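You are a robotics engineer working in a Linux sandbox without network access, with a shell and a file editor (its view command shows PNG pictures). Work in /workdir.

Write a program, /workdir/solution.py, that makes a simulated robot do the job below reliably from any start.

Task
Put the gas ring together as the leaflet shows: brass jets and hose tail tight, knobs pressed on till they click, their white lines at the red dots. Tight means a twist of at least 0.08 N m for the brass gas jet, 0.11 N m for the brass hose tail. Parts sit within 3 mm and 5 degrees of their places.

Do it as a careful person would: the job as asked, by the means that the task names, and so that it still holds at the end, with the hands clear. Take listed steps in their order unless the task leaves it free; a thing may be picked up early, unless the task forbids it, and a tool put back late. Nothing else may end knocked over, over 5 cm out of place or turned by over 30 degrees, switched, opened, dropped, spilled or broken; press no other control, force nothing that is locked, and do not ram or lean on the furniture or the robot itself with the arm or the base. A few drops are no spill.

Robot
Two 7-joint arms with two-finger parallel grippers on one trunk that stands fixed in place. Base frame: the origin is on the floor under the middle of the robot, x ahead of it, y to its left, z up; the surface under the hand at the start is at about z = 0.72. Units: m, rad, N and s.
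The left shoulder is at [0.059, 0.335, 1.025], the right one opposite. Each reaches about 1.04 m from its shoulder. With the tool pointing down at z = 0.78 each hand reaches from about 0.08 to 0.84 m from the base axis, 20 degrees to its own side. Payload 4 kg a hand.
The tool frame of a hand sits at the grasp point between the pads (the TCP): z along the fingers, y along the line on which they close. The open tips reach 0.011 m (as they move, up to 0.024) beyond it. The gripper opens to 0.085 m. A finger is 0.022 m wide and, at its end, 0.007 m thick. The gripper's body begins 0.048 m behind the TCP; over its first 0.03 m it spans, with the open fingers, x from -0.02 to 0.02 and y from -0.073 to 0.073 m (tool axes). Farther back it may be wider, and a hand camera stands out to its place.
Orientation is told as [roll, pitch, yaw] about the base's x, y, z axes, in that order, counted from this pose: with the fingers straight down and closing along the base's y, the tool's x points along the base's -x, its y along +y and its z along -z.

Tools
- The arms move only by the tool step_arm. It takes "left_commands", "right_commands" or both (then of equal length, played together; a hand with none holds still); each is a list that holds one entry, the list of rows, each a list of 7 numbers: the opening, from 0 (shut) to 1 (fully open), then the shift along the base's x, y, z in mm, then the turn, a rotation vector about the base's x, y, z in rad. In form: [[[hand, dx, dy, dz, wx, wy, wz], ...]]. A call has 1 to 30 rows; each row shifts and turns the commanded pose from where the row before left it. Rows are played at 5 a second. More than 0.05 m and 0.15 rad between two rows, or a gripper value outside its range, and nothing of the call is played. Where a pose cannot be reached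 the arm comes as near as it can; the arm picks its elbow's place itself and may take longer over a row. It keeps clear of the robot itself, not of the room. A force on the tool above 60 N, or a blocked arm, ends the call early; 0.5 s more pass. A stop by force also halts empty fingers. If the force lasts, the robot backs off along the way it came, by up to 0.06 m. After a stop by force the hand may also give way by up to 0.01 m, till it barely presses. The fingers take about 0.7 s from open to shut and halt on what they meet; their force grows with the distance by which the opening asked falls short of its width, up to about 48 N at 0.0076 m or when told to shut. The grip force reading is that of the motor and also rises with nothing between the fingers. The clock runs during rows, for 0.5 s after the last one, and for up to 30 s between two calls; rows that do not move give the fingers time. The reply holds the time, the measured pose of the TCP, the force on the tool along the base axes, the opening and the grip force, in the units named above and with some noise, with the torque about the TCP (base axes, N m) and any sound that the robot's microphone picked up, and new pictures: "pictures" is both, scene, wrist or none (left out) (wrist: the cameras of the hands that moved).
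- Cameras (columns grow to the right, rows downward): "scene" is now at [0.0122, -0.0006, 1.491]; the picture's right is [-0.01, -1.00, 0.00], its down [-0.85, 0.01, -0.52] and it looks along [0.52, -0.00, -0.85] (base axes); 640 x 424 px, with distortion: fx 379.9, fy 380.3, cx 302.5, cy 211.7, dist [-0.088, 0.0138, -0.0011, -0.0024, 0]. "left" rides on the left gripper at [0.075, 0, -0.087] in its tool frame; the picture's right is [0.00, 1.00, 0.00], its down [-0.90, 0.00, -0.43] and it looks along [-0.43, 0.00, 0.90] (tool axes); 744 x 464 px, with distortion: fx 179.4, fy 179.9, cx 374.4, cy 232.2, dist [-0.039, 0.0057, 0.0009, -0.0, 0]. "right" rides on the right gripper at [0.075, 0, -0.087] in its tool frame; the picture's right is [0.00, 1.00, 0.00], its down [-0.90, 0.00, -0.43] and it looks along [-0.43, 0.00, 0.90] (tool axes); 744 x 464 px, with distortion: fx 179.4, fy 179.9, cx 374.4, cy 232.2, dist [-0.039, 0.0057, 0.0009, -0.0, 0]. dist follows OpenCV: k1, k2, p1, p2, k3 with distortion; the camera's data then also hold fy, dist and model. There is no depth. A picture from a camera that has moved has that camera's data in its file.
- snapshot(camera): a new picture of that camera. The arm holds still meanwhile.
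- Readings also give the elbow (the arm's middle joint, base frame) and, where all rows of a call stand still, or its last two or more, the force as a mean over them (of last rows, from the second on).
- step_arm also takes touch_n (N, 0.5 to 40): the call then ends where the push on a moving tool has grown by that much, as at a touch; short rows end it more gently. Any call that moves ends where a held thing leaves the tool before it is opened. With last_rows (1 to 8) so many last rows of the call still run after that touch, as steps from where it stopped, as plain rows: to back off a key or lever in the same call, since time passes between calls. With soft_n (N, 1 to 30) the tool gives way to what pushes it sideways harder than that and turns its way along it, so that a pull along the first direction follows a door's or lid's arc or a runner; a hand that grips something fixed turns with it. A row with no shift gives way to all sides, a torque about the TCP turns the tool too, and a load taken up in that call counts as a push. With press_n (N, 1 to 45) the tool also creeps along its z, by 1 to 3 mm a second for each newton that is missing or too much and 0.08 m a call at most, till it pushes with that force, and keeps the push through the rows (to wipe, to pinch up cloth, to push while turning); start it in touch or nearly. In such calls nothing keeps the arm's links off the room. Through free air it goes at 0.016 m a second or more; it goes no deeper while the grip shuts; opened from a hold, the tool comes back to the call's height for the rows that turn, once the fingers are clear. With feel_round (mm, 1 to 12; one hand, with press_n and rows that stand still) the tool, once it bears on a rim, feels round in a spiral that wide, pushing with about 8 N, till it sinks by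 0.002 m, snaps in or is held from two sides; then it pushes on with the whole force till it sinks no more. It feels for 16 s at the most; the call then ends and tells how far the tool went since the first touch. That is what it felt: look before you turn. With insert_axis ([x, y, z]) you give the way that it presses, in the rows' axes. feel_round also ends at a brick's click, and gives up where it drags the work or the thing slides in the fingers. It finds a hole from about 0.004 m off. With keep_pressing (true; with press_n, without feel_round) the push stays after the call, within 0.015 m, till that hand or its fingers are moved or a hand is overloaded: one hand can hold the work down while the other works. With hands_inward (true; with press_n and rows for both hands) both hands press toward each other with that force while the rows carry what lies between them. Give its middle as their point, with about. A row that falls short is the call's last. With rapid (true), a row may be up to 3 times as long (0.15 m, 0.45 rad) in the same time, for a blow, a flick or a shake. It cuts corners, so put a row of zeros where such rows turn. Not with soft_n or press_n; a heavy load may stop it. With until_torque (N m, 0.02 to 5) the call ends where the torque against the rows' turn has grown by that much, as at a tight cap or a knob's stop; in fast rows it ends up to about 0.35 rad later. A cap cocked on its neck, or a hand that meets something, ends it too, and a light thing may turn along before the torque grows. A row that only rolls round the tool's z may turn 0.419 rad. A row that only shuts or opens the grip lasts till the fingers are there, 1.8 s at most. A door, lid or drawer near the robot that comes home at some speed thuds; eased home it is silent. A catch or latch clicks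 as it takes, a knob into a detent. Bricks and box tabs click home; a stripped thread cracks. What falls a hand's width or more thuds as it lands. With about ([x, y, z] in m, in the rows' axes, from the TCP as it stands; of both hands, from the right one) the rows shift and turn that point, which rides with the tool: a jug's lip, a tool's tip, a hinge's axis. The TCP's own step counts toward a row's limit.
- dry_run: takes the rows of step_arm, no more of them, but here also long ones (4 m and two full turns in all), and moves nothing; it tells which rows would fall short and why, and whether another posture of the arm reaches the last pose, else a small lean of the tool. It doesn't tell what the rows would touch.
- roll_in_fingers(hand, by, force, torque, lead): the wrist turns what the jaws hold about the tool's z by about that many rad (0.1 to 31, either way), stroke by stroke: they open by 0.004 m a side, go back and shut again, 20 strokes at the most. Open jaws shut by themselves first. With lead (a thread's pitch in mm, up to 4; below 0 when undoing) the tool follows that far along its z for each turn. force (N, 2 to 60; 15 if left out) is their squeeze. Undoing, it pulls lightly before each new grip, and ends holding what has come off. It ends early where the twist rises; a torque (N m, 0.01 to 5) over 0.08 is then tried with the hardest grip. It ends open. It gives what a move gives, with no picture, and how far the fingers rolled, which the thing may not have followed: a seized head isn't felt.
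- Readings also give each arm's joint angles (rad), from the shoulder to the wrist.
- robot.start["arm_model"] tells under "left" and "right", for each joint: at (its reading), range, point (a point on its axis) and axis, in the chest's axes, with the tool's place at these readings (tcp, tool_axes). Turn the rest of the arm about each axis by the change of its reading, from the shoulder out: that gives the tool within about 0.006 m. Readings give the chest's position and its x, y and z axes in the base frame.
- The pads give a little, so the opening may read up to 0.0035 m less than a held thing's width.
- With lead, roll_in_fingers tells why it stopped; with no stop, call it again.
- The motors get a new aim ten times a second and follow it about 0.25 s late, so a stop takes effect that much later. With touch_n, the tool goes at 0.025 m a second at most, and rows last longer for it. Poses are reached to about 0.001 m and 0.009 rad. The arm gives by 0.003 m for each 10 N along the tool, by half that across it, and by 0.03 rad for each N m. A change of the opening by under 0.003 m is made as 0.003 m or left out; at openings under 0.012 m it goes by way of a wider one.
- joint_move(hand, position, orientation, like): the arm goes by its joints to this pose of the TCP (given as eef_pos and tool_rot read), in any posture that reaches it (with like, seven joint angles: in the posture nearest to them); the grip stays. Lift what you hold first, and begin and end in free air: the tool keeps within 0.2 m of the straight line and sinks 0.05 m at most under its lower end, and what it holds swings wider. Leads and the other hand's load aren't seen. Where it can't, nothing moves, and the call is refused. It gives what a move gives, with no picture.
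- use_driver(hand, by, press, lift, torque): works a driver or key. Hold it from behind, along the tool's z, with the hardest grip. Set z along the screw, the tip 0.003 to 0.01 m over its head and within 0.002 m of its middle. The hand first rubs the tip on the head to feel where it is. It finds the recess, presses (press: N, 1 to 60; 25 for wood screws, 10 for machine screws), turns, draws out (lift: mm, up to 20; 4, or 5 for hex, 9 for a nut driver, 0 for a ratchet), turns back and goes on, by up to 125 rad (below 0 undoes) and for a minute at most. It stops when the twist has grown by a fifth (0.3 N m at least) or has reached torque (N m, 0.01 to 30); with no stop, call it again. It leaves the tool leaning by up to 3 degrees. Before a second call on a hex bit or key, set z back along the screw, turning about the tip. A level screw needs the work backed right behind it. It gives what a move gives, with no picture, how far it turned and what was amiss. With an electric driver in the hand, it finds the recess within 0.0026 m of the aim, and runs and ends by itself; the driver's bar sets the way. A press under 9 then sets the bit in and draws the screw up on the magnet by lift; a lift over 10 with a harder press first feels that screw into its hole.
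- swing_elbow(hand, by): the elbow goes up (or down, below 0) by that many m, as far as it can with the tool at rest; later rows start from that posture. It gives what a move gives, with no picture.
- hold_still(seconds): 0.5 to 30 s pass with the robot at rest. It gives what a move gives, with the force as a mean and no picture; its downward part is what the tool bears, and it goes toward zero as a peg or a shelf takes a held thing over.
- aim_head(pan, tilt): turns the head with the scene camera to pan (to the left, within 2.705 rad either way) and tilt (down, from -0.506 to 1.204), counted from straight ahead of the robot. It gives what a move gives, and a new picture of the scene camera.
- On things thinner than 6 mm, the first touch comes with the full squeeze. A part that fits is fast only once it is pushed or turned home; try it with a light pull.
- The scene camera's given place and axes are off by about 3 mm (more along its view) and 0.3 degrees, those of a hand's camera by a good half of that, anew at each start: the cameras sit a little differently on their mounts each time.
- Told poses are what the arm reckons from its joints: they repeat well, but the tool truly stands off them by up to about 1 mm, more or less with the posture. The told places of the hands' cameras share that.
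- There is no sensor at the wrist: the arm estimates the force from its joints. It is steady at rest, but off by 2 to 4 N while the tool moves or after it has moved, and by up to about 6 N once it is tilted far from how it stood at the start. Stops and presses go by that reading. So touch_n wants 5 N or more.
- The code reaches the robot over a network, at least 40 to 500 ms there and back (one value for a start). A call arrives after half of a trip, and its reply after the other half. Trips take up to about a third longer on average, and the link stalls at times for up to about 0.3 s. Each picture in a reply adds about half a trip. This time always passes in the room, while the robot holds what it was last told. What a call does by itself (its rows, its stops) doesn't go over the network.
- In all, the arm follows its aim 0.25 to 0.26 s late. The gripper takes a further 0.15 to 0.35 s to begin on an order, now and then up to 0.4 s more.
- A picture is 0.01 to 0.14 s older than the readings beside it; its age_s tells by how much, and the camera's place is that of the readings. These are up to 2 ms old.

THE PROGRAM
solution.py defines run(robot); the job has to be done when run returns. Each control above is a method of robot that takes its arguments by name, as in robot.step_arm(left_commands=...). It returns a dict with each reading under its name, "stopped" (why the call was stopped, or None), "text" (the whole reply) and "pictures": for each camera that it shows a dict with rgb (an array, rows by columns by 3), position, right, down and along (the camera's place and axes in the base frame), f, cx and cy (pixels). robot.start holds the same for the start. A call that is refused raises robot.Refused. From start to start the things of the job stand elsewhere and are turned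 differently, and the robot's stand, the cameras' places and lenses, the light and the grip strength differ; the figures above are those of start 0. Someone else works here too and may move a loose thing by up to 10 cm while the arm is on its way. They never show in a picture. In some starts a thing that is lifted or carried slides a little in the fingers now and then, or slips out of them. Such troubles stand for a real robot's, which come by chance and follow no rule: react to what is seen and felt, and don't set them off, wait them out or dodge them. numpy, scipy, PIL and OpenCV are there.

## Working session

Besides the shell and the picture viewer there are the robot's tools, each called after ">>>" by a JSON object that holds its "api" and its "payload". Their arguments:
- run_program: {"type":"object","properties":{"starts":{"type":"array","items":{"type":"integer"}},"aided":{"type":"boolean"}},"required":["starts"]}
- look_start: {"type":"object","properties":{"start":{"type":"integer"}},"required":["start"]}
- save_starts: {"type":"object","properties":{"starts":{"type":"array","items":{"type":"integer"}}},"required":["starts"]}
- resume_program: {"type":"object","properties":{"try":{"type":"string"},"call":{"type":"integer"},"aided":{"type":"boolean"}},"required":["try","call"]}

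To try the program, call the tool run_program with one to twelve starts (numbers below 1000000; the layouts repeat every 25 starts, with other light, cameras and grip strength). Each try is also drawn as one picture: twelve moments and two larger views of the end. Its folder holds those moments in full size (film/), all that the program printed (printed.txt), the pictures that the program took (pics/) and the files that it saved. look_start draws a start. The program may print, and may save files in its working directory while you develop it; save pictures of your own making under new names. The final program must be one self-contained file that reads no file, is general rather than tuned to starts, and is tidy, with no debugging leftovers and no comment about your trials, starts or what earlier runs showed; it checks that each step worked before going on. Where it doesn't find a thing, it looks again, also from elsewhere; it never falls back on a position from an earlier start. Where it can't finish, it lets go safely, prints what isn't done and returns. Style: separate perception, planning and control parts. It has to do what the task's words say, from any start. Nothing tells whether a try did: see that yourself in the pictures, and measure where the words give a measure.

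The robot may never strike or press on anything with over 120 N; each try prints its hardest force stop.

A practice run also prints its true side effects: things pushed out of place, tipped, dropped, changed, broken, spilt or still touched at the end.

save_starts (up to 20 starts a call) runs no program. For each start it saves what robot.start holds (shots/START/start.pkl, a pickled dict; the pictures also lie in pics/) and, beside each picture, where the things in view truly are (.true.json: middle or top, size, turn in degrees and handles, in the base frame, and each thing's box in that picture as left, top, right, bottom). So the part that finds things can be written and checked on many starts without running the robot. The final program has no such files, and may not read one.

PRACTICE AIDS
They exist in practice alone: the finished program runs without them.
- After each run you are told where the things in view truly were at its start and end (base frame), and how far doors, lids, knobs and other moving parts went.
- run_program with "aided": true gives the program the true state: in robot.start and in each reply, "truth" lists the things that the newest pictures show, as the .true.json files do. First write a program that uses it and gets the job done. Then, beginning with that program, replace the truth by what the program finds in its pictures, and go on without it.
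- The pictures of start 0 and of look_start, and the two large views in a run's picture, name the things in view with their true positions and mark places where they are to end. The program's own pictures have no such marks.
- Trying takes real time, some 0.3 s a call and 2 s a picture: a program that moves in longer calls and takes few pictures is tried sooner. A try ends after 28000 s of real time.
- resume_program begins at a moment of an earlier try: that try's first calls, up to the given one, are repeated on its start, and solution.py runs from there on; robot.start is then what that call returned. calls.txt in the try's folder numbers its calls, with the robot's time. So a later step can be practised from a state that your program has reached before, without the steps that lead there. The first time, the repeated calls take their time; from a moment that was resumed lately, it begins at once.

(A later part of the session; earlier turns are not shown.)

```bash
cd /workdir; ls; wc -l dev/src/*; cat dev/build.sh; cat dev/src/a_model.py
```

```text
dev
pics
runs
shots
solution.py
start0
  395 dev/src/a_model.py
  412 dev/src/b_perception.py
  365 dev/src/c_planning.py
  178 dev/src/d_control.py
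  284 dev/src/e_job.py
 1634 total
#!/bin/sh
# build.sh [hooks]
cd /workdir; cat dev/src/*.py > solution.py; [ -n "$1" ] && cat "$@" >> solution.py; python -c "import ast;ast.parse(open('solution.py').read())"; wc -l solution.py
"""Puts the two-burner table gas ring together in the order of its leaflet.

Model       shapes of the parts, the stove and the gripper; the bench as a height map
Perception  camera calibration, finding the stove and the parts, fitting their outlines
Planning    arm kinematics, grasps, regrasps, viewpoints and free paths
Control     moving, gripping, lowering, pressing and screwing with one arm
Job         the steps of the leaflet, each one checked before the next

Units are m, rad and N unless a name or a comment says mm.
"""
import contextlib
import functools
import itertools
from dataclasses import dataclass, field, replace

import cv2
import numpy as np
from scipy import ndimage
from scipy.optimize import least_squares
from scipy.spatial.transform import Rotation

# ======================================================================================
# Model
# ======================================================================================

MM = 0.001
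X, Y, Z = np.eye(3)
SIDES = {"left": 1, "right": -1}
TOOL_DOWN = np.diag([-1.0, 1.0, -1.0])


def unit(v):
    return v / np.maximum(np.linalg.norm(v, axis=-1, keepdims=True), 1e-12)


def turn(vector):
    """Rotation matrix of a rotation vector."""
    return cv2.Rodrigues(np.asarray(vector, float))[0]


def turn_of(matrix):
    """Rotation vector of a rotation matrix."""
    return Rotation.from_matrix(matrix).as_rotvec()


def angle_between(a, b):
    return np.arctan2(np.linalg.norm(np.cross(a, b)), a @ b)


def swing(a, b):
    """Rotation vector of the shortest turn from direction a to direction b."""
    axis = np.cross(a, b)
    if np.linalg.norm(axis) < 1e-9:
        axis = np.cross(a, X if abs(a[0]) < 0.9 else Y)
    return unit(axis) * angle_between(a, b)


def heading(angle):
    return np.array([np.cos(angle), np.sin(angle), 0.0])


def wrap(angle, period=2 * np.pi):
    return (angle + period / 2) % period - period / 2


def box_points(low, high, step):
    """Points on the faces of a box."""
    axes = [np.linspace(a, b, int(np.ceil((b - a) / step)) + 1) for a, b in zip(low, high)]
    grid = np.stack(np.meshgrid(*axes), -1).reshape(-1, 3)
    return grid[(np.isclose(grid, low) | np.isclose(grid, high)).any(1)]


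@dataclass(frozen=True, eq=False)
class Pose:
    """A place p and axes R (as columns)."""
    p: np.ndarray
    R: np.ndarray

    def __matmul__(self, other):
        return Pose(self.p + self.R @ other.p, self.R @ other.R)

    @property
    def z(self):
        return self.R[:, 2]

    @property
    def yaw(self):
        return np.arctan2(self.R[1, 0] - self.R[0, 1], self.R[0, 0] + self.R[1, 1])

    @property
    def tilt(self):
        return angle_between(self.z, Z)

    def inverse(self):
        return Pose(-self.R.T @ self.p, self.R.T)

    def world(self, points):
        return points @ self.R.T + self.p

    def local(self, points):
        return (points - self.p) @ self.R

    def shifted(self, shift):
        return Pose(self.p + shift, self.R)

    def turned(self, vector, about):
        R = turn(vector)
        return Pose(about + R @ (self.p - about), R @ self.R)


def upright(p, yaw=0.0):
    return Pose(np.asarray(p, float), turn(Z * yaw))


class Shape:
    """A solid made of a turned section and of boxes, all given in mm.

    The section lists (radius, height) corners counter-clockwise; a box is a pair of opposite
    corners. The shape keeps a cloud of surface points and samples of all its edges, each with
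    its direction and the normals of the two faces that meet there. `repeat` is the turn about
    the axis after which it looks the same again (None: any turn).
    """
    CELL = 0.25 * MM
    GRAIN = 1.3 * MM

    def __init__(self, name, material, section=(), boxes=(), repeat=None):
        self.name, self.material, self.repeat = name, material, repeat
        self.section = np.reshape(section, (-1, 2)) * MM
        self.boxes = np.sort(np.reshape(boxes, (-1, 2, 3)), 1) * MM
        self.radius, turned_height = self.section.max(0, initial=0)
        self.height = self.boxes[..., 2].max(initial=turned_height)
        self.middle = Z * self.height / 2
        self.size = np.hypot(np.abs(self.boxes[..., :2]).max(initial=self.radius), self.height / 2)
        self._solid = np.zeros((int(turned_height / self.CELL) + 4, int(self.radius / self.CELL) + 3), np.uint8)
        self._edges, self._cloud = [], []
        if len(self.section):
            self._add_section()
        for low, high in self.boxes:
            self._add_box(low, high)
        self.cloud = np.concatenate(self._cloud)
        _, first = np.unique(np.round(self.cloud / (self.size / 10)), axis=0, return_index=True)
        self.sparse, self.bulk = self.cloud[first], self.cloud.mean(0)
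        self.edge, self.along, self.normal_a, self.normal_b = map(np.concatenate, zip(*self._edges))
        self.sharp = (self.normal_a * self.normal_b).sum(1) < np.cos(np.radians(35))

    def _add_section(self):
        cv2.fillPoly(self._solid, [np.round(self.section / self.CELL + (0, 1)).astype(np.int32)], 1)
        step = np.clip(self.radius / 7, 1.6 * MM, 6 * MM)
        following = np.roll(self.section, -1, 0)
        ways = unit(following - self.section)
        normals = ways[:, ::-1] * (1, -1)
        facets, half_facet = np.radians(np.arange(0, 360, 6)), np.radians(3)

        def spun(rz, angles):
            return np.stack([rz[0] * np.cos(angles), rz[0] * np.sin(angles), np.full(len(angles), rz[1])], 1)

        def circle(radius, spacing):
            return np.linspace(0, 2 * np.pi, max(8, int(2 * np.pi * radius / spacing)), endpoint=False)

        for k, (a, b) in enumerate(zip(self.section, following)):
            length = np.linalg.norm(b - a)
            if a[0] > MM:
                angles = circle(a[0], step)
                self._edges.append((spun(a, angles), spun((1, 0), angles + np.pi / 2),
                                    spun(normals[k - 1], angles), spun(normals[k], angles)))
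            if normals[k][0] > 0.3 and a[0] > MM:
                count = max(1, round(length / step))
                for share in (np.arange(count) + 0.5) / count:
                    self._edges.append((spun(a + share * (b - a), facets), spun(ways[k], facets),
                                        spun(normals[k], facets - half_facet), spun(normals[k], facets + half_facet)))
            for point in np.linspace(a, b, int(length / self.GRAIN) + 2):
                self._cloud.append(spun(point, circle(point[0], self.GRAIN)))

    def _add_box(self, low, high):
        self._cloud.append(box_points(low, high, self.GRAIN))
        for i, side_a, side_b in itertools.product(range(3), (-1, 1), (-1, 1)):
            way, a, b = np.eye(3)[i], side_a * np.eye(3)[i - 1], side_b * np.eye(3)[i - 2]
            count = max(1, round((high - low)[i] / (self.size / 13)))
            shares = ((np.arange(count) + 0.5) / count - 0.5)[:, None]
            points = (low + high) / 2 + (high - low) * (shares * way + (a + b) / 2)
            self._edges.append([np.broadcast_to(v, points.shape) for v in (points, way, a, b)])

    def contains(self, points):
        x, y, z = np.moveaxis(points, -1, 0)
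        row = np.clip(z / self.CELL + 1.5, 0, self._solid.shape[0] - 1).astype(int)
        column = np.minimum(np.sqrt(x * x + y * y) / self.CELL + 0.5, self._solid.shape[1] - 1).astype(int)
        inside = self._solid[row, column] > 0
        for low, high in self.boxes:
            inside |= (x > low[0]) & (x < high[0]) & (y > low[1]) & (y < high[1]) & (z > low[2]) & (z < high[2])
        return inside


def four_times(boxes):
    """The boxes and their copies a quarter, a half and three quarters of a turn round z."""
    return [np.array(box) @ turn(Z * k * np.pi / 2).T for k in range(4) for box in boxes]


# The parts, each with z up as it is fitted and its foot at z = 0. The knob's line points along +x.
JET = Shape("gas jet", "brass", [(3.2, 0), (9.5, 0), (9.5, 13.5), (1.1, 18), (0, 18), (0, 8), (3.2, 8)])
TAIL = Shape("hose tail", "brass", [(4.2, 0), (11, 0), (11, 12.5), (5.2, 16.5), (5.2, 32), (3.8, 36), (0, 36),
                                    (0, 8), (4.2, 8)])
KNOB = Shape("knob", "dark", [(3.5, 0), (16.5, 0), (14.8, 18.8), (0, 20), (0, 9), (3.5, 9)], repeat=2 * np.pi)
DISH = Shape("drip ring", "steel", [(18.6, 0), (39, 0), (50.2, 12.5), (50.2, 15), (46, 15), (37.6, 3.5), (18.6, 3.5)])
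THROAT = Shape("burner throat", "dark", [(11.5, 0), (16.5, 0), (16.5, 30), (22.8, 30), (22.8, 33), (15.5, 33),
                                         (15.5, 38), (11.5, 38)])
LARGE_CROWN = Shape("large flame crown", "brass", [(16, 0), (30, 0), (30, 12), (16, 12)])
SMALL_CROWN = Shape("small flame crown", "brass", [(16, 0), (23.5, 0), (23.5, 12), (16, 12)])
LARGE_CAP = Shape("large burner cap", "dark", [(0, 0), (15.5, 0), (15.5, 6), (29, 6), (29, 12.5), (0, 15)])
SMALL_CAP = Shape("small burner cap", "dark", [(0, 0), (15.5, 0), (15.5, 6), (22.5, 6), (22.5, 12.5), (0, 15)])
SUPPORT = Shape("pan support", "dark", [(65.8, 0), (72, 0), (72, 9.5), (65.8, 9.5)],
                four_times([[(66, -3, 9.5), (72, 3, 56)], [(34, -3, 56), (72, 3, 66)]]), repeat=np.pi / 2)

# The stove's frame lies in the middle of its top plate, x away from the knobs, y to the left.
STOVE_CASE = Shape("stove", "white", boxes=[[(-102, -180, -42), (102, 180, 0)]])
BURNER_POST = Shape("post", "steel", [(0, 0), (18, 0), (18, 4), (11, 4), (11, 14), (3, 14), (3, 21), (0, 21)])
BURNER_RIM = Shape("rim", "white", [(58, 0), (64.5, 0), (64.5, 5.5), (58, 5.5)])
SPINDLE = Shape("spindle", "steel", [(0, 0), (10.5, 0), (10.5, 3), (3.5, 3), (3.5, 12), (0, 12)])
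INLET = Shape("inlet", "brass", [(0, 0), (8.5, 0), (8.5, 5), (4, 5), (4, 12), (0, 12)])
BURNER_AT = {side: np.array([24, 97 * sign, 0]) * MM for side, sign in SIDES.items()}
SPINDLE_AT = {side: np.array([-75, 48.5 * sign, 0]) * MM for side, sign in SIDES.items()}
INLET_AT = np.array([80, 0, 0]) * MM
RED_DOTS = np.array([at + 26 * MM * Y for at in SPINDLE_AT.values()])
STOVE_HEIGHT = 42 * MM


@dataclass(frozen=True, eq=False)
class Seat:
    """Where a part belongs: its foot's place and its spin on the stove. A threaded part sits `proud`
    of that till it is screwed down with at least `twist` (N m); one that `clicks` is pressed home."""
    name: str
    shape: Shape
    at: np.ndarray
    spin: float = 0.0
    proud: float = 0.0
    twist: float = 0.0
    clicks: bool = False

    def pose(self, stove, lift=0.0):
        return stove @ upright(self.at + Z * lift, self.spin)


def on_both(shapes, places, height, **details):
    return [Seat(f"{side} {shape.name}", shape, places[side] + Z * height * MM, **details)
            for side, shape in zip(SIDES, shapes)]


# The leaflet's steps in their order.
SEATS = [Seat("hose tail", TAIL, INLET_AT + Z * 5 * MM, proud=3 * MM, twist=0.11),
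         *on_both((JET, JET), BURNER_AT, 14, proud=3 * MM, twist=0.08),
         *on_both((KNOB, KNOB), SPINDLE_AT, 4, spin=np.pi / 2, clicks=True),
         *on_both((DISH, DISH), BURNER_AT, 0),
         *on_both((THROAT, THROAT), BURNER_AT, 4),
         *on_both((LARGE_CROWN, SMALL_CROWN), BURNER_AT, 37),
         *on_both((LARGE_CAP, SMALL_CAP), BURNER_AT, 43),
         *on_both((SUPPORT, SUPPORT), BURNER_AT, 0, spin=np.pi / 4)]

# The board under the stove, the table under the board, and the leaflet that leans behind.
BOARD = Shape("board", "wood", boxes=[[(-145, -440, -10), (145, 440, 0)]])
BOARD_AT = np.array([-38 * MM, 0, -STOVE_HEIGHT])
BOARD_HEIGHT = 10 * MM
TABLE_HALF_WIDTH = 0.6
TABLE_FRONT_MARGIN = 0.06
LEAFLET = Shape("leaflet", "white", boxes=[[(0, -210, 0), (2, 210, 297)]])
LEAFLET_LEAN = np.radians(26.5)
ROUGH_TABLE_Z = 0.72


@dataclass(eq=False)
class Body:
    """A shape where it was last seen, how well its outline met the views, and those views."""
    shape: Shape
    pose: Pose
    score: float = 1.0
    views: list = field(default_factory=list)

    @property
    def middle(self):
        return self.pose.world(self.shape.middle)


def stove_bodies(stove):
    pieces = [(STOVE_CASE, np.zeros(3)), (INLET, INLET_AT)]
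    for side in SIDES:
        pieces += [(BURNER_POST, BURNER_AT[side]), (BURNER_RIM, BURNER_AT[side]), (SPINDLE, SPINDLE_AT[side])]
    return [Body(shape, stove @ upright(at)) for shape, at in pieces]


def tip_reach(width):
    """How far the fingertips stand beyond the TCP at this opening: they swing on their links."""
    return 0.011 + np.sqrt(0.0575 ** 2 - (0.037 - (0.085 - width) / 2) ** 2) - 0.044


def hand_pieces(width):
    """The fingers and the palm as prisms: (half width along x, corners in the tool's y and z)."""
    gap, tip = width / 2, tip_reach(width)
    knuckle = 0.062 + 0.26 * gap
    finger = [(0.011, [(gap, tip), (gap + 0.007, tip), (gap + 0.013, tip - 0.006), (gap + 0.013, tip - 0.04),
                       (gap, tip - 0.04)]),
              (0.02, [(gap, tip - 0.038), (gap + 0.013, tip - 0.036), (0.022, -0.085), (0.004, -0.085)]),
              (0.014, [(gap + 0.01, tip - 0.034), (gap + 0.03, tip - 0.038), (knuckle, -0.062), (knuckle, -0.1),
                       (0.02, -0.1)])]
    pieces = [(half, np.array(corners) * (sign, 1)) for half, corners in finger for sign in (1, -1)]
    return pieces + [(0.02, np.array([(-0.02, -0.048), (0.02, -0.048), (0.04, -0.075), (-0.04, -0.075)]))]


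def prism_points(half, corners, step):
    """Points on the sides of a prism along x."""
    rim = np.concatenate([np.linspace(a, b, int(np.linalg.norm(b - a) / step) + 2)[:-1]
                          for a, b in zip(corners, np.roll(corners, -1, 0))])
    return np.concatenate([np.insert(rim, 0, x, 1) for x in np.linspace(-half, half, int(2 * half / step) + 2)])


@functools.cache
def hand_points(millimetres):
    """Points on the fingers, and on the rest of the hand with its camera, at this opening."""
    pieces = hand_pieces(millimetres * MM)
    rest = [prism_points(*piece, 0.012) for piece in pieces[2:]]
    rest.append(box_points((0.04, -0.025, -0.12), (0.1, 0.025, -0.075), 0.013))
    for radius, z in ((0.04, -0.078), (0.04, -0.095), (0.046, -0.11), (0.046, -0.13), (0.046, -0.15), (0.046, -0.18)):
        rest.append([radius * heading(angle) + z * Z for angle in np.radians(np.arange(0, 360, 20))])
    return np.concatenate([prism_points(*piece, 0.0045) for piece in pieces[:2]]), np.concatenate(rest)


class Terrain:
    """A height map of everything solid on the bench."""
    CELL = 1.5 * MM
    LOW, HIGH = np.array([0.2, -0.9]), np.array([1.2, 0.9])

    def __init__(self, floor, bodies=()):
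        """`floor` is a level, or another terrain to build on."""
        size = np.ceil((self.HIGH - self.LOW) / self.CELL).astype(int)
        self.top = floor.top.copy() if isinstance(floor, Terrain) else np.full(size, floor, np.float32)
        self._grown = {0: self.top}
        for body in bodies:
            points = body.pose.world(body.shape.cloud)
            np.maximum.at(self.top, self._cells(points), points[:, 2].astype(np.float32))

    def _cells(self, points):
        return tuple(np.clip((points[..., k] - self.LOW[k]) / self.CELL, 0, self.top.shape[k] - 1).astype(int)
                     for k in (0, 1))

    def height(self, points, margin=0.0):
        """The highest solid within `margin` of each point's place in plan."""
        reach = int(round(margin / self.CELL))
        if reach not in self._grown:
            self._grown[reach] = cv2.dilate(self.top, np.ones((2 * reach + 1,) * 2, np.uint8))
        return self._grown[reach][self._cells(points)]

    def gap(self, points, margin=0.0):
        """The least height of a set of points (the last but one axis) over the terrain."""
        return (points[..., 2] - self.height(points, margin)).min(-1)

    def shows(self, points, eye):
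        """Which points have a free line to the eye."""
        steps = np.geomspace(0.006, 0.12, 16)[:, None]
        return self.gap(points[..., None, :] + steps * unit(eye - points)[..., None, :]) > -2 * MM

    def rest(self, shape, pose):
        """The pose moved up or down till the shape stands on the terrain."""
        return pose.shifted(-Z * self.gap(pose.world(shape.sparse)))


class Bench:
    """What is known of the work place: the stove, the board, the leaflet and the parts."""

    def __init__(self, stove):
        self.stove = stove
        self.board = stove @ upright(BOARD_AT)
        self.leaflet = None
        self.loose, self.fitted = [], []
        self._ground = (None, None)

    @property
    def table_z(self):
        return self.board.p[2] - BOARD_HEIGHT

    @property
    def wall_y(self):
        """The wall stands at the table's left end."""
        return self.board.p[1] + TABLE_HALF_WIDTH

    def terrain(self, without=None):
        """The height map of the bench with all parts but one."""
        layout = (self.stove, self.board, self.leaflet)
        if self._ground[0] != layout:
            bodies = stove_bodies(self.stove) + [Body(BOARD, self.board)]
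            bodies += [Body(LEAFLET, self.leaflet)] if self.leaflet else []
            self._ground = (layout, Terrain(self.table_z, bodies))
        return Terrain(self._ground[1], [body for body in self.loose + self.fitted if body is not without])

    def move_stove(self, stove):
        """Takes the stove's new pose; what is fitted to it goes along."""
        for body in self.fitted:
            body.pose, body.views = stove @ self.stove.inverse() @ body.pose, []
        self.stove = stove
```

```bash
cd /workdir; cat dev/src/b_perception.py
```

```text
# ======================================================================================
# Perception
# ======================================================================================

CAMERA_AT = np.array([0.075, 0.0, -0.087])
# From relative changes of red, green and blue to changes of brightness, yellowness and redness.
COLOUR_AXES = np.float32([[0.3, 0.5, 0.2], [0.9, 0.9, -1.8], [1.5, -1.5, 0.0]]).T
# How a material differs from what lies around it, in brightness and yellowness.
MATERIAL_CONTRAST = {"brass": (0.0, 1.0), "dark": (-0.6, -0.6), "steel": (0.0, -1.0)}
ANY_MOVE = np.eye(6)
FLAT_MOVE = ANY_MOVE[:, [0, 1, 5]]
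GOOD_SCORE, FAIR_SCORE = 0.47, 0.4


class View:
    """A picture with the place of its camera. A hand's camera hangs on the tool's reading."""

    def __init__(self, picture, tool=None, opening=0.0, mount=np.zeros(6)):
        self.colour = cv2.GaussianBlur(np.asarray(picture["rgb"], np.float32)[..., :3], (0, 0), 0.7) + 10
        self.focal = np.array([picture["f"], picture.get("fy", picture["f"])])
        self.centre = np.array([picture["cx"], picture["cy"]])
        self.lens = np.array(picture.get("dist", np.zeros(5)), float)
        u, _, vt = np.linalg.svd(np.array([picture["right"], picture["down"], picture["along"]]).T)
        self.pose = Pose(np.array(picture["position"], float), u @ vt)
        self.told_axes, self.tool = self.pose.R, tool
        self.blind = np.zeros(self.colour.shape[:2], np.uint8)
        if tool is not None:
            self.set_mount(mount)
            for half, corners in hand_pieces(np.clip(opening, 0, 0.085)):
                outline = self.project(tool.world(prism_points(half, corners, 0.01)))
                cv2.fillConvexPoly(self.blind, cv2.convexHull(np.round(outline).astype(np.int32)), 1)
        self.blind[[0, -1]] = self.blind[:, [0, -1]] = 1
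        self.blind = cv2.dilate(self.blind, np.ones((7, 7), np.uint8))

    def set_mount(self, mount):
        """Applies a correction of the camera's seat: a shift in tool axes, then a turn."""
        self.pose = Pose(self.tool.world(CAMERA_AT + mount[:3]), self.told_axes @ turn(mount[3:]))

    def project(self, points):
        x, y, z = np.moveaxis(self.pose.local(points), -1, 0)
        z = np.maximum(z, np.sqrt(x * x + y * y) / 3 + 1e-9)
        x, y = x / z, y / z
        k1, k2, p1, p2, k3 = self.lens
        r2 = x * x + y * y
        scale = 1 + r2 * (k1 + r2 * (k2 + r2 * k3)) + 2 * (p1 * y + p2 * x)
        return np.stack([x * scale + p2 * r2, y * scale + p1 * r2], -1) * self.focal + self.centre

    def sees(self, points, terrain=None):
        """Which points lie in the picture and are hidden neither by the hand nor by the terrain."""
        column, row = np.moveaxis(np.round(self.project(points)).astype(int), -1, 0)
        rows, columns = self.blind.shape
        seen = self.blind[np.clip(row, 0, rows - 1), np.clip(column, 0, columns - 1)] == 0
        return seen if terrain is None else seen & terrain.shows(points, self.pose.p)

    def sample(self, grid):
        """The colours at a two-dimensional array of points."""
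        return cv2.remap(self.colour, self.project(grid).astype(np.float32), None, cv2.INTER_LINEAR,
                         borderMode=cv2.BORDER_REPLICATE)

    def pixel_size(self, points):
        return np.linalg.norm(points - self.pose.p, axis=-1) / self.focal[0]


def level_grid(low, high, z, step):
    x, y = np.meshgrid(np.arange(low[0], high[0], step), np.arange(low[1], high[1], step), indexing="ij")
    return np.dstack([x, y, np.full(x.shape, z)])


def peaks(response, spacing, count):
    """Indices of the strongest local maxima above zero."""
    found = np.argwhere((response == ndimage.maximum_filter(response, spacing)) & (response > 0))
    return [tuple(k) for k in sorted(found, key=lambda k: -response[tuple(k)])[:count]]


# ---------------------------------------------------------------- the stove and its red dots

def red_dots(view, low, high, z, count=6):
    """Small red spots on white that lie on the level z within a rectangle."""
    step = 0.5 * MM if max(np.subtract(high, low)[:2]) < 0.1 else 1.5 * MM
    grid = level_grid(low, high, z, step)
    colour = view.sample(grid)
    red = (colour[..., 0] - colour[..., 1]) / ndimage.gaussian_filter(colour[..., 1], 5 * MM / step)
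    spot, around = ndimage.gaussian_filter(red, 1.5 * MM / step), ndimage.gaussian_filter(red, 6 * MM / step)
    dots = []
    for k in peaks((spot - around - 0.04) * view.sees(grid), int(10 * MM / step), count):
        centre = grid[k]
        for _ in range(2):
            patch = level_grid(centre - 8.5 * MM, centre + 8.6 * MM, z, 0.5 * MM)
            distance, rgb = np.linalg.norm(patch - centre, axis=2), view.sample(patch)
            rim = rgb[np.abs(distance - 7.5 * MM) < MM]
            white = np.median(rim, 0)
            weight = rgb[..., 0] / white[0] - rgb[..., 1] / white[1]
            weight = np.clip(weight - 0.3 * weight.max(), 0, None) * (distance < 7 * MM) + 1e-9
            centre = np.tensordot(weight, patch, 2) / weight.sum()
        plain = white[2] > 0.72 * white[0] and np.percentile(rim[:, 1], 10) > 0.7 * white[1]
        if plain and view.sees(patch[distance < 5 * MM]).all():
            dots.append(centre)
    return dots


def stove_from_dots(left, right):
    yaw = np.arctan2(right[0] - left[0], left[1] - right[1])
    return upright((left + right) / 2 - turn(Z * yaw) @ RED_DOTS.mean(0), yaw)


def find_stove(views, z):
    """The stove's pose from its pair of red dots anywhere on the bench, or None."""
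    spacing, poses = np.linalg.norm(RED_DOTS[0] - RED_DOTS[1]), []
    for view in views:
        dots = red_dots(view, view.pose.p - 0.35, view.pose.p + 0.35, z, 12)
        poses += [stove_from_dots(a, b) for a, b in itertools.permutations(dots, 2)
                  if a[1] - b[1] > spacing / 2 and abs(np.linalg.norm(a - b) - spacing) < 0.006]
    if not poses:
        return None
    return max(poses, key=lambda pose: sum(np.linalg.norm(pose.p - other.p) < 0.015 for other in poses))


def dot_near(view, place, reach=0.012):
    dots = red_dots(view, place - reach, place + reach, place[2], 1)
    return dots[0] if dots else None


def dots_in(views, stove, terrain):
    """Where the two red dots are in the views that ought to show them well; None for one that isn't there."""
    ring = np.array([heading(angle) for angle in np.arange(8) * np.pi / 4]) * 0.008
    return [[dot_near(view, place) for view in views
             if view.sees(place + ring, terrain).all() and view.pixel_size(place) < 1.3 * MM]
            for place in stove.world(RED_DOTS)]


def stove_has_moved(views, stove, terrain):
    """Whether all the sightings of a red dot say that it has left its place."""
    return any(dots and all(dot is None or np.linalg.norm(dot - place) > 2 * MM for dot in dots)
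               for dots, place in zip(dots_in(views, stove, terrain), stove.world(RED_DOTS)))


def measure_stove(views, stove):
    """The stove's pose from close views of its dots, or None."""
    sightings = [[dot for dot in dots if dot is not None] for dots in dots_in(views, stove, None)]
    return stove_from_dots(*(np.mean(dots, 0) for dots in sightings)) if all(sightings) else None


def calibrate(views, stove):
    """A hand camera's seat, and the stove's pose as that arm sees it, from views of the dots."""
    places = stove.world(RED_DOTS)
    sightings = [(view, k, dot_near(view, places[k])) for view in views for k in (0, 1)]
    sightings = [(view, k, view.project(dot)) for view, k, dot in sightings if dot is not None]
    if len(sightings) < 6:
        return None

    def dots_of(x):
        return upright(stove.p + x[6:9] * MM, stove.yaw + x[9] * 0.01)

    def misses(x):
        for view in views:
            view.set_mount(x[:6] * MM)
        dots = dots_of(x).world(RED_DOTS)
        pixels = [(view.project(dots[k]) - pixel) / 0.2 for view, k, pixel in sightings]
        return np.concatenate(pixels + [x[:3] / 1.2, x[3:6] / 2])

    solution = least_squares(misses, np.zeros(10), loss="soft_l1").x
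    misses(solution)
    return solution[:6] * MM, dots_of(solution)


# ---------------------------------------------------------------- outlines

def outline(shape, pose, view, terrain):
    """The edge samples that a view shows: points, outward normals, and which bound the silhouette."""
    rays = pose.local(view.pose.p) - shape.edge
    front_a, front_b = (shape.normal_a * rays).sum(1) > 0, (shape.normal_b * rays).sum(1) > 0
    k = np.flatnonzero((front_a != front_b) | (front_a & shape.sharp))
    rays, outward = unit(rays[k]), unit(shape.normal_a[k] + shape.normal_b[k])
    normals = unit(np.cross(shape.along[k], rays))
    normals *= np.sign((normals * outward).sum(1))[:, None]
    start = (shape.edge[k] + 0.5 * MM * outward)[:, None]
    along_ray = np.linspace(MM, 2 * shape.size, 24)[:, None] * rays[:, None]
    points = pose.world(shape.edge[k])
    shown = ~shape.contains(start + along_ray).any(1) & view.sees(points, terrain)
    outer = (front_a != front_b)[k] & ~shape.contains(start - along_ray).any(1)
    return points[shown], normals[shown] @ pose.R.T, outer[shown]


def edge_profiles(shape, pose, view, terrain, span):
    """How likely the picture has the shape's edge at each offset across each outline sample."""
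    points, normals, outer = outline(shape, pose, view, terrain)
    if len(points) < 4:
        return None
    pixel = view.pixel_size(points)
    offsets = np.maximum(1.6 * span, 3 * pixel)[:, None] * np.linspace(-1, 1, 25)
    colour = view.sample(points[:, None] + offsets[..., None] * normals[:, None])
    colour = (colour / colour.mean(1, keepdims=True)) @ COLOUR_AXES
    slope = (colour[:, 2:] - colour[:, :-2]) * (pixel / (offsets[:, 2] - offsets[:, 0]))[:, None, None]
    if shape.material in MATERIAL_CONTRAST:
        wrong_way = (slope[..., :2] * MATERIAL_CONTRAST[shape.material] > 0) & outer[:, None, None]
        slope[..., :2] *= np.where(wrong_way, 0.35, 1)
    strength = np.linalg.norm(slope, axis=2) + 1e-6
    likely = (strength / strength.max(1, keepdims=True)) ** 4 * strength / (strength + 0.05)
    return points, normals, outer, pixel, offsets[:, 1:-1], likely


def fit(shape, pose, views, terrain=None, moves=ANY_MOVE, spans=(6, 3, 1.5, 1)):
    """Moves the shape till its outlines lie on the edges in all views. Spans are search widths in mm."""
    score = 0.0
    for span in np.array(spans) * MM:
        found = [p for p in (edge_profiles(shape, pose, view, terrain, span) for view in views) if p]
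        if not found:
            return Body(shape, pose, 0.0)
        points, normals, outer, pixel, offsets, likely = map(np.concatenate, zip(*found))
        middle = pose.world(shape.middle)
        effect = np.hstack([normals, np.cross(points - middle, normals) / shape.size]) @ moves
        trust = np.where(outer, 1, 0.5) * (MM / pixel) ** 2
        step = np.zeros(moves.shape[1])
        for narrowing in (1, 0.8, 0.6, 0.5):
            width = np.maximum(span * narrowing, 0.7 * pixel)[:, None]
            pull = likely * np.exp(-0.5 * ((offsets - (effect @ step)[:, None]) / width) ** 2) + 1e-12
            wanted, weight = (pull * offsets).sum(1) / pull.sum(1), trust * pull.max(1)
            normal = effect.T @ (effect * weight[:, None]) + 0.002 * weight.sum() * np.eye(len(step))
            step = np.linalg.solve(normal, effect.T @ (weight * wanted))
        step = moves @ step
        pose = pose.turned(step[3:] / shape.size, middle).shifted(step[:3])
        counted = np.where(outer, 1, 0.3)
        score = (counted * pull.max(1)).sum() / (counted.sum() + 10)
    return Body(shape, pose, score)


def best_views(shape, pose, views, terrain, count):
    """The views that show most of a shape from nearest."""
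    points = pose.world(shape.sparse[::len(shape.sparse) // 40])
    worth = [view.sees(points, terrain).mean() ** 2 / view.pixel_size(pose.p) for view in views]
    return [views[k] for k in np.argsort(worth)[::-1][:count] if worth[k] > 0.1 * max(worth)]


def with_spin(shape, pose, views):
    """The pose turned about its axis so that the knob's white line or the support's arms match."""
    if shape is KNOB:
        marks, sign = np.linspace((0.004, 0, 0.0202), (0.013, 0, 0.0196), 10), 1
    elif shape is SUPPORT:
        marks, sign = np.concatenate([np.linspace(*box, 8) for box in shape.boxes]), -1
    else:
        return pose
    angles = np.arange(0, shape.repeat, np.radians(1))
    grid = pose.world(np.array([marks @ turn(Z * angle).T for angle in angles]))
    total, weight = np.zeros(len(angles)), np.full(len(angles), 1e-9)
    for view in views:
        brightness = np.log(view.sample(grid).mean(2))
        shown = view.sees(grid) / view.pixel_size(pose.p) ** 2
        total += (shown * (brightness - np.median(brightness, 0))).sum(1)
        weight += shown.sum(1)
    match = sign * total / weight
    match -= ndimage.gaussian_filter1d(match, 25, mode="wrap")
    match = ndimage.gaussian_filter1d(match, 4 if shape is KNOB else 2, mode="wrap")
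    return pose @ upright(np.zeros(3), angles[match.argmax()])


def footing(body, terrain):
    """1 for a part at rest on the terrain; less where it is sunk in, or would fall or rock lower."""
    bulk = body.pose.world(body.shape.bulk)
    rocked = [body.pose.turned(heading(k * np.pi / 4) * tilt, bulk) for k in range(8) for tilt in (0, 0.12, 0.25)]
    points = np.array([pose.world(body.shape.sparse) for pose in rocked])
    heights = points[..., 2] - terrain.height(points)
    return np.exp(-max(heights.min(1).max() - 1.5 * MM, 0) / 0.008) * (heights[0] > -3 * MM).mean()


def measure(shape, pose, all_views, terrain, level=None):
    """Fits a shape finely. It is taken to stand plumb, on the terrain or a level, if that fits nearly as well."""
    views = best_views(shape, pose, all_views, terrain, 6)
    body = fit(shape, with_spin(shape, pose, views), views, terrain, spans=(4, 2, 1, 1))
    if level is None:
        body.score *= footing(body, terrain)
    if abs(body.pose.z[2]) > np.cos(np.radians(16)):
        plumb = body.pose.turned(swing(body.pose.z, Z * np.sign(body.pose.z[2])), body.middle)
        plumb = terrain.rest(shape, plumb) if level is None else plumb.shifted(Z * (level - plumb.p[2]))
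        flat = fit(shape, plumb, views, terrain, FLAT_MOVE, spans=(3, 1.5, 1))
        if flat.score > body.score - 0.08:
            body = flat
    return Body(shape, with_spin(shape, body.pose, views), body.score, views)


def confirm(body, view, terrain):
    """The body measured anew with one more close view, or None if that view doesn't show it there."""
    shape = body.shape
    seen = fit(shape, body.pose, [view], terrain, FLAT_MOVE, spans=(4, 2, 1, 1))
    if seen.score < FAIR_SCORE or np.linalg.norm(seen.middle - body.middle) > 0.004:
        return None
    views = body.views + [view]
    if abs(body.pose.z[2]) > 0.9999:
        return Body(shape, with_spin(shape, seen.pose, views), seen.score, views)
    return measure(shape, body.pose, views, terrain)


# ---------------------------------------------------------------- finding parts

def contrast_map(views, grid, terrain):
    """Brightness and yellowness on a level, against the surroundings, averaged over the views."""
    total, weight = np.zeros(grid.shape[:2] + (2,)), np.full(grid.shape[:2], 1e-9)
    for view in views:
        pixel = view.pixel_size(grid)
        shown = view.sees(grid) & (pixel < 2.6 * MM) & (terrain.height(grid) < grid[..., 2])
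        shown[shown] = terrain.shows(grid[shown], view.pose.p)
        if shown.sum() < 100:
            continue
        colour = np.log(view.sample(grid)) @ COLOUR_AXES[:, :2]
        plain = shown.astype(np.float32)
        for _ in range(2):
            around = cv2.blur(colour * plain[..., None], (55, 55)) / (cv2.blur(plain, (55, 55))[..., None] + 1e-6)
            plain = (shown / (1 + ((colour - around) ** 2).sum(2) / 0.1)).astype(np.float32)
        share = shown / (pixel / MM) ** 3
        total += share[..., None] * np.clip(colour - around, -1, 1)
        weight += share
    return total / (weight[..., None] + 0.02)


def likely_places(shape, contrast, grid):
    """How well and where the shape's ground plan matches the contrast of its material."""
    step = grid[1, 0, 0] - grid[0, 0, 0]
    reach = int((shape.radius + 0.012) / step)
    radius = np.hypot(*np.mgrid[-reach:reach + 1, -reach:reach + 1]) * step
    hole = shape.section[:, 0].min() if shape.radius > 1.5 * shape.height or shape is SUPPORT else 0
    inside = (radius >= hole) & (radius <= shape.radius)
    outside = ~inside & (radius < shape.radius + 0.012) & (radius > hole - 0.012)
    kernel = inside / inside.sum() - outside / outside.sum()
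    response = cv2.filter2D(contrast @ MATERIAL_CONTRAST[shape.material], -1, kernel)
    return [(response[k], grid[k]) for k in peaks(response - 0.03, int(0.018 / step), 25)]


def likely_stances(shape):
    """Ways in which a part may stand: upright, propped up, lying or upside down."""
    tilts = [(0, 1), (8 if shape is SUPPORT else 25, 6)]
    if shape.height > shape.radius:
        tilts.append((100 if shape is TAIL else 85, 12))
    if shape not in (LARGE_CROWN, SMALL_CROWN):
        tilts.append((180, 1))
    return [turn(heading(2 * np.pi * k / count) * np.radians(tilt)) for tilt, count in tilts for k in range(count)]


def recognise(shape, place, views, terrain):
    """The best pose of a shape with its bulk near `place`, from all stances."""
    near = best_views(shape, terrain.rest(shape, upright(place)), views, terrain, 3)
    trials, distinct = [], []
    for spans in [(8, 4), (4, 2)] if shape.height > shape.radius else [(7, 3)]:
        for R in likely_stances(shape):
            pose = with_spin(shape, terrain.rest(shape, Pose(place - R @ shape.bulk, R)), near)
            trials.append(fit(shape, pose, near, terrain, spans=spans))
        trials.sort(key=lambda body: -body.score)
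        place = trials[0].pose.world(shape.bulk)
    for body in trials:
        if all(np.linalg.norm(body.pose.z - other.z) > 0.3 or np.linalg.norm(body.pose.p - other.p) > 0.006
               for other in distinct):
            distinct.append(body.pose)
    return max((measure(shape, pose, views, terrain) for pose in distinct[:6]), key=lambda body: body.score)


def overlap(body, place, radius):
    return np.linalg.norm((body.middle - place)[:2]) < body.shape.radius + radius - 0.008


def find_parts(shapes, views, bench, grids):
    """Those of the listed shapes that the views show on the grids, beside the known parts; the large ones first."""
    terrain, found = bench.terrain(), []
    maps = [(contrast_map(views, grid, terrain), grid) for grid in grids]
    for shape in sorted(set(shapes), key=lambda shape: -shape.size):
        missing = shapes.count(shape)
        known = bench.loose + [body for body in bench.fitted if body.shape is shape]
        places = sorted((spot for layer in maps for spot in likely_places(shape, *layer)), key=lambda spot: -spot[0])
        places = [place for _, place in places if not any(overlap(body, place, 0.005) for body in known + found)]
        trials = [recognise(shape, place, views, terrain) for place in places[:missing + 3]]
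        for body in sorted(trials, key=lambda body: -body.score):
            if missing and body.score > FAIR_SCORE and not any(overlap(b, body.middle, shape.radius) for b in known + found):
                found.append(body)
                missing -= 1
        terrain = Terrain(terrain, [body for body in found if body.shape is shape])
    return found


def search_grids(bench, centre, reach):
    """Levels just over the board and over the stove's top, as far as they lie within reach of a place."""
    corner = BOARD.boxes[0, 1]
    bench_box = bench.board.p + [(-corner[0] - TABLE_FRONT_MARGIN, -TABLE_HALF_WIDTH, 0),
                                 (corner[0] + 0.12, TABLE_HALF_WIDTH, 0)]
    stove_box = bench.stove.p + STOVE_CASE.boxes[0] * (1, 1, 0)
    grids = []
    for low, high in (bench_box, stove_box):
        low, high, z = np.maximum(low, centre - reach), np.minimum(high, centre + reach), low[2] + 0.01
        if min((high - low)[:2]) > 0.03:
            grids.append(level_grid(low, high, z, 2 * MM))
    return grids


def find_board(views, bench):
    terrain = Terrain(bench.table_z, stove_bodies(bench.stove))
    body = fit(BOARD, bench.board, views, terrain, FLAT_MOVE, spans=(12, 6, 3, 2))
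    return body.pose if body.score > 0.3 else bench.board


def find_leaflet(views, bench):
    """The leaflet's pose, from where its paper begins on the wood behind the board; or None."""
    step, half_width = 3 * MM, LEAFLET.boxes[0, 1, 1]
    grid = level_grid(bench.board.p + (0.12, -0.5, 0), bench.board.p + (0.45, 0.5, 0), bench.table_z + MM, step)
    paper = -contrast_map(views, grid, bench.terrain())[..., 1]
    offsets = np.dstack(np.mgrid[-55:56, -80:81]) * step
    matches = []
    for yaw in np.radians(np.arange(-30, 31, 1.5)):
        depth, across = np.moveaxis(offsets @ turn(Z * yaw)[:2, :2], -1, 0)
        outside = np.maximum(-depth, np.abs(across) - half_width)
        kernel = -np.sign(outside) * (np.abs(outside) < 0.015) * (depth < 0.05)
        response = cv2.filter2D(paper, -1, kernel / np.abs(kernel).sum(), borderType=cv2.BORDER_CONSTANT)
        matches.append((response.max(), grid.reshape(-1, 3)[response.argmax()], yaw))
    strength, place, yaw = max(matches, key=lambda match: match[0])
    return upright(place, yaw) @ Pose(np.zeros(3), turn(Y * LEAFLET_LEAN)) if strength > 0.05 else None
```

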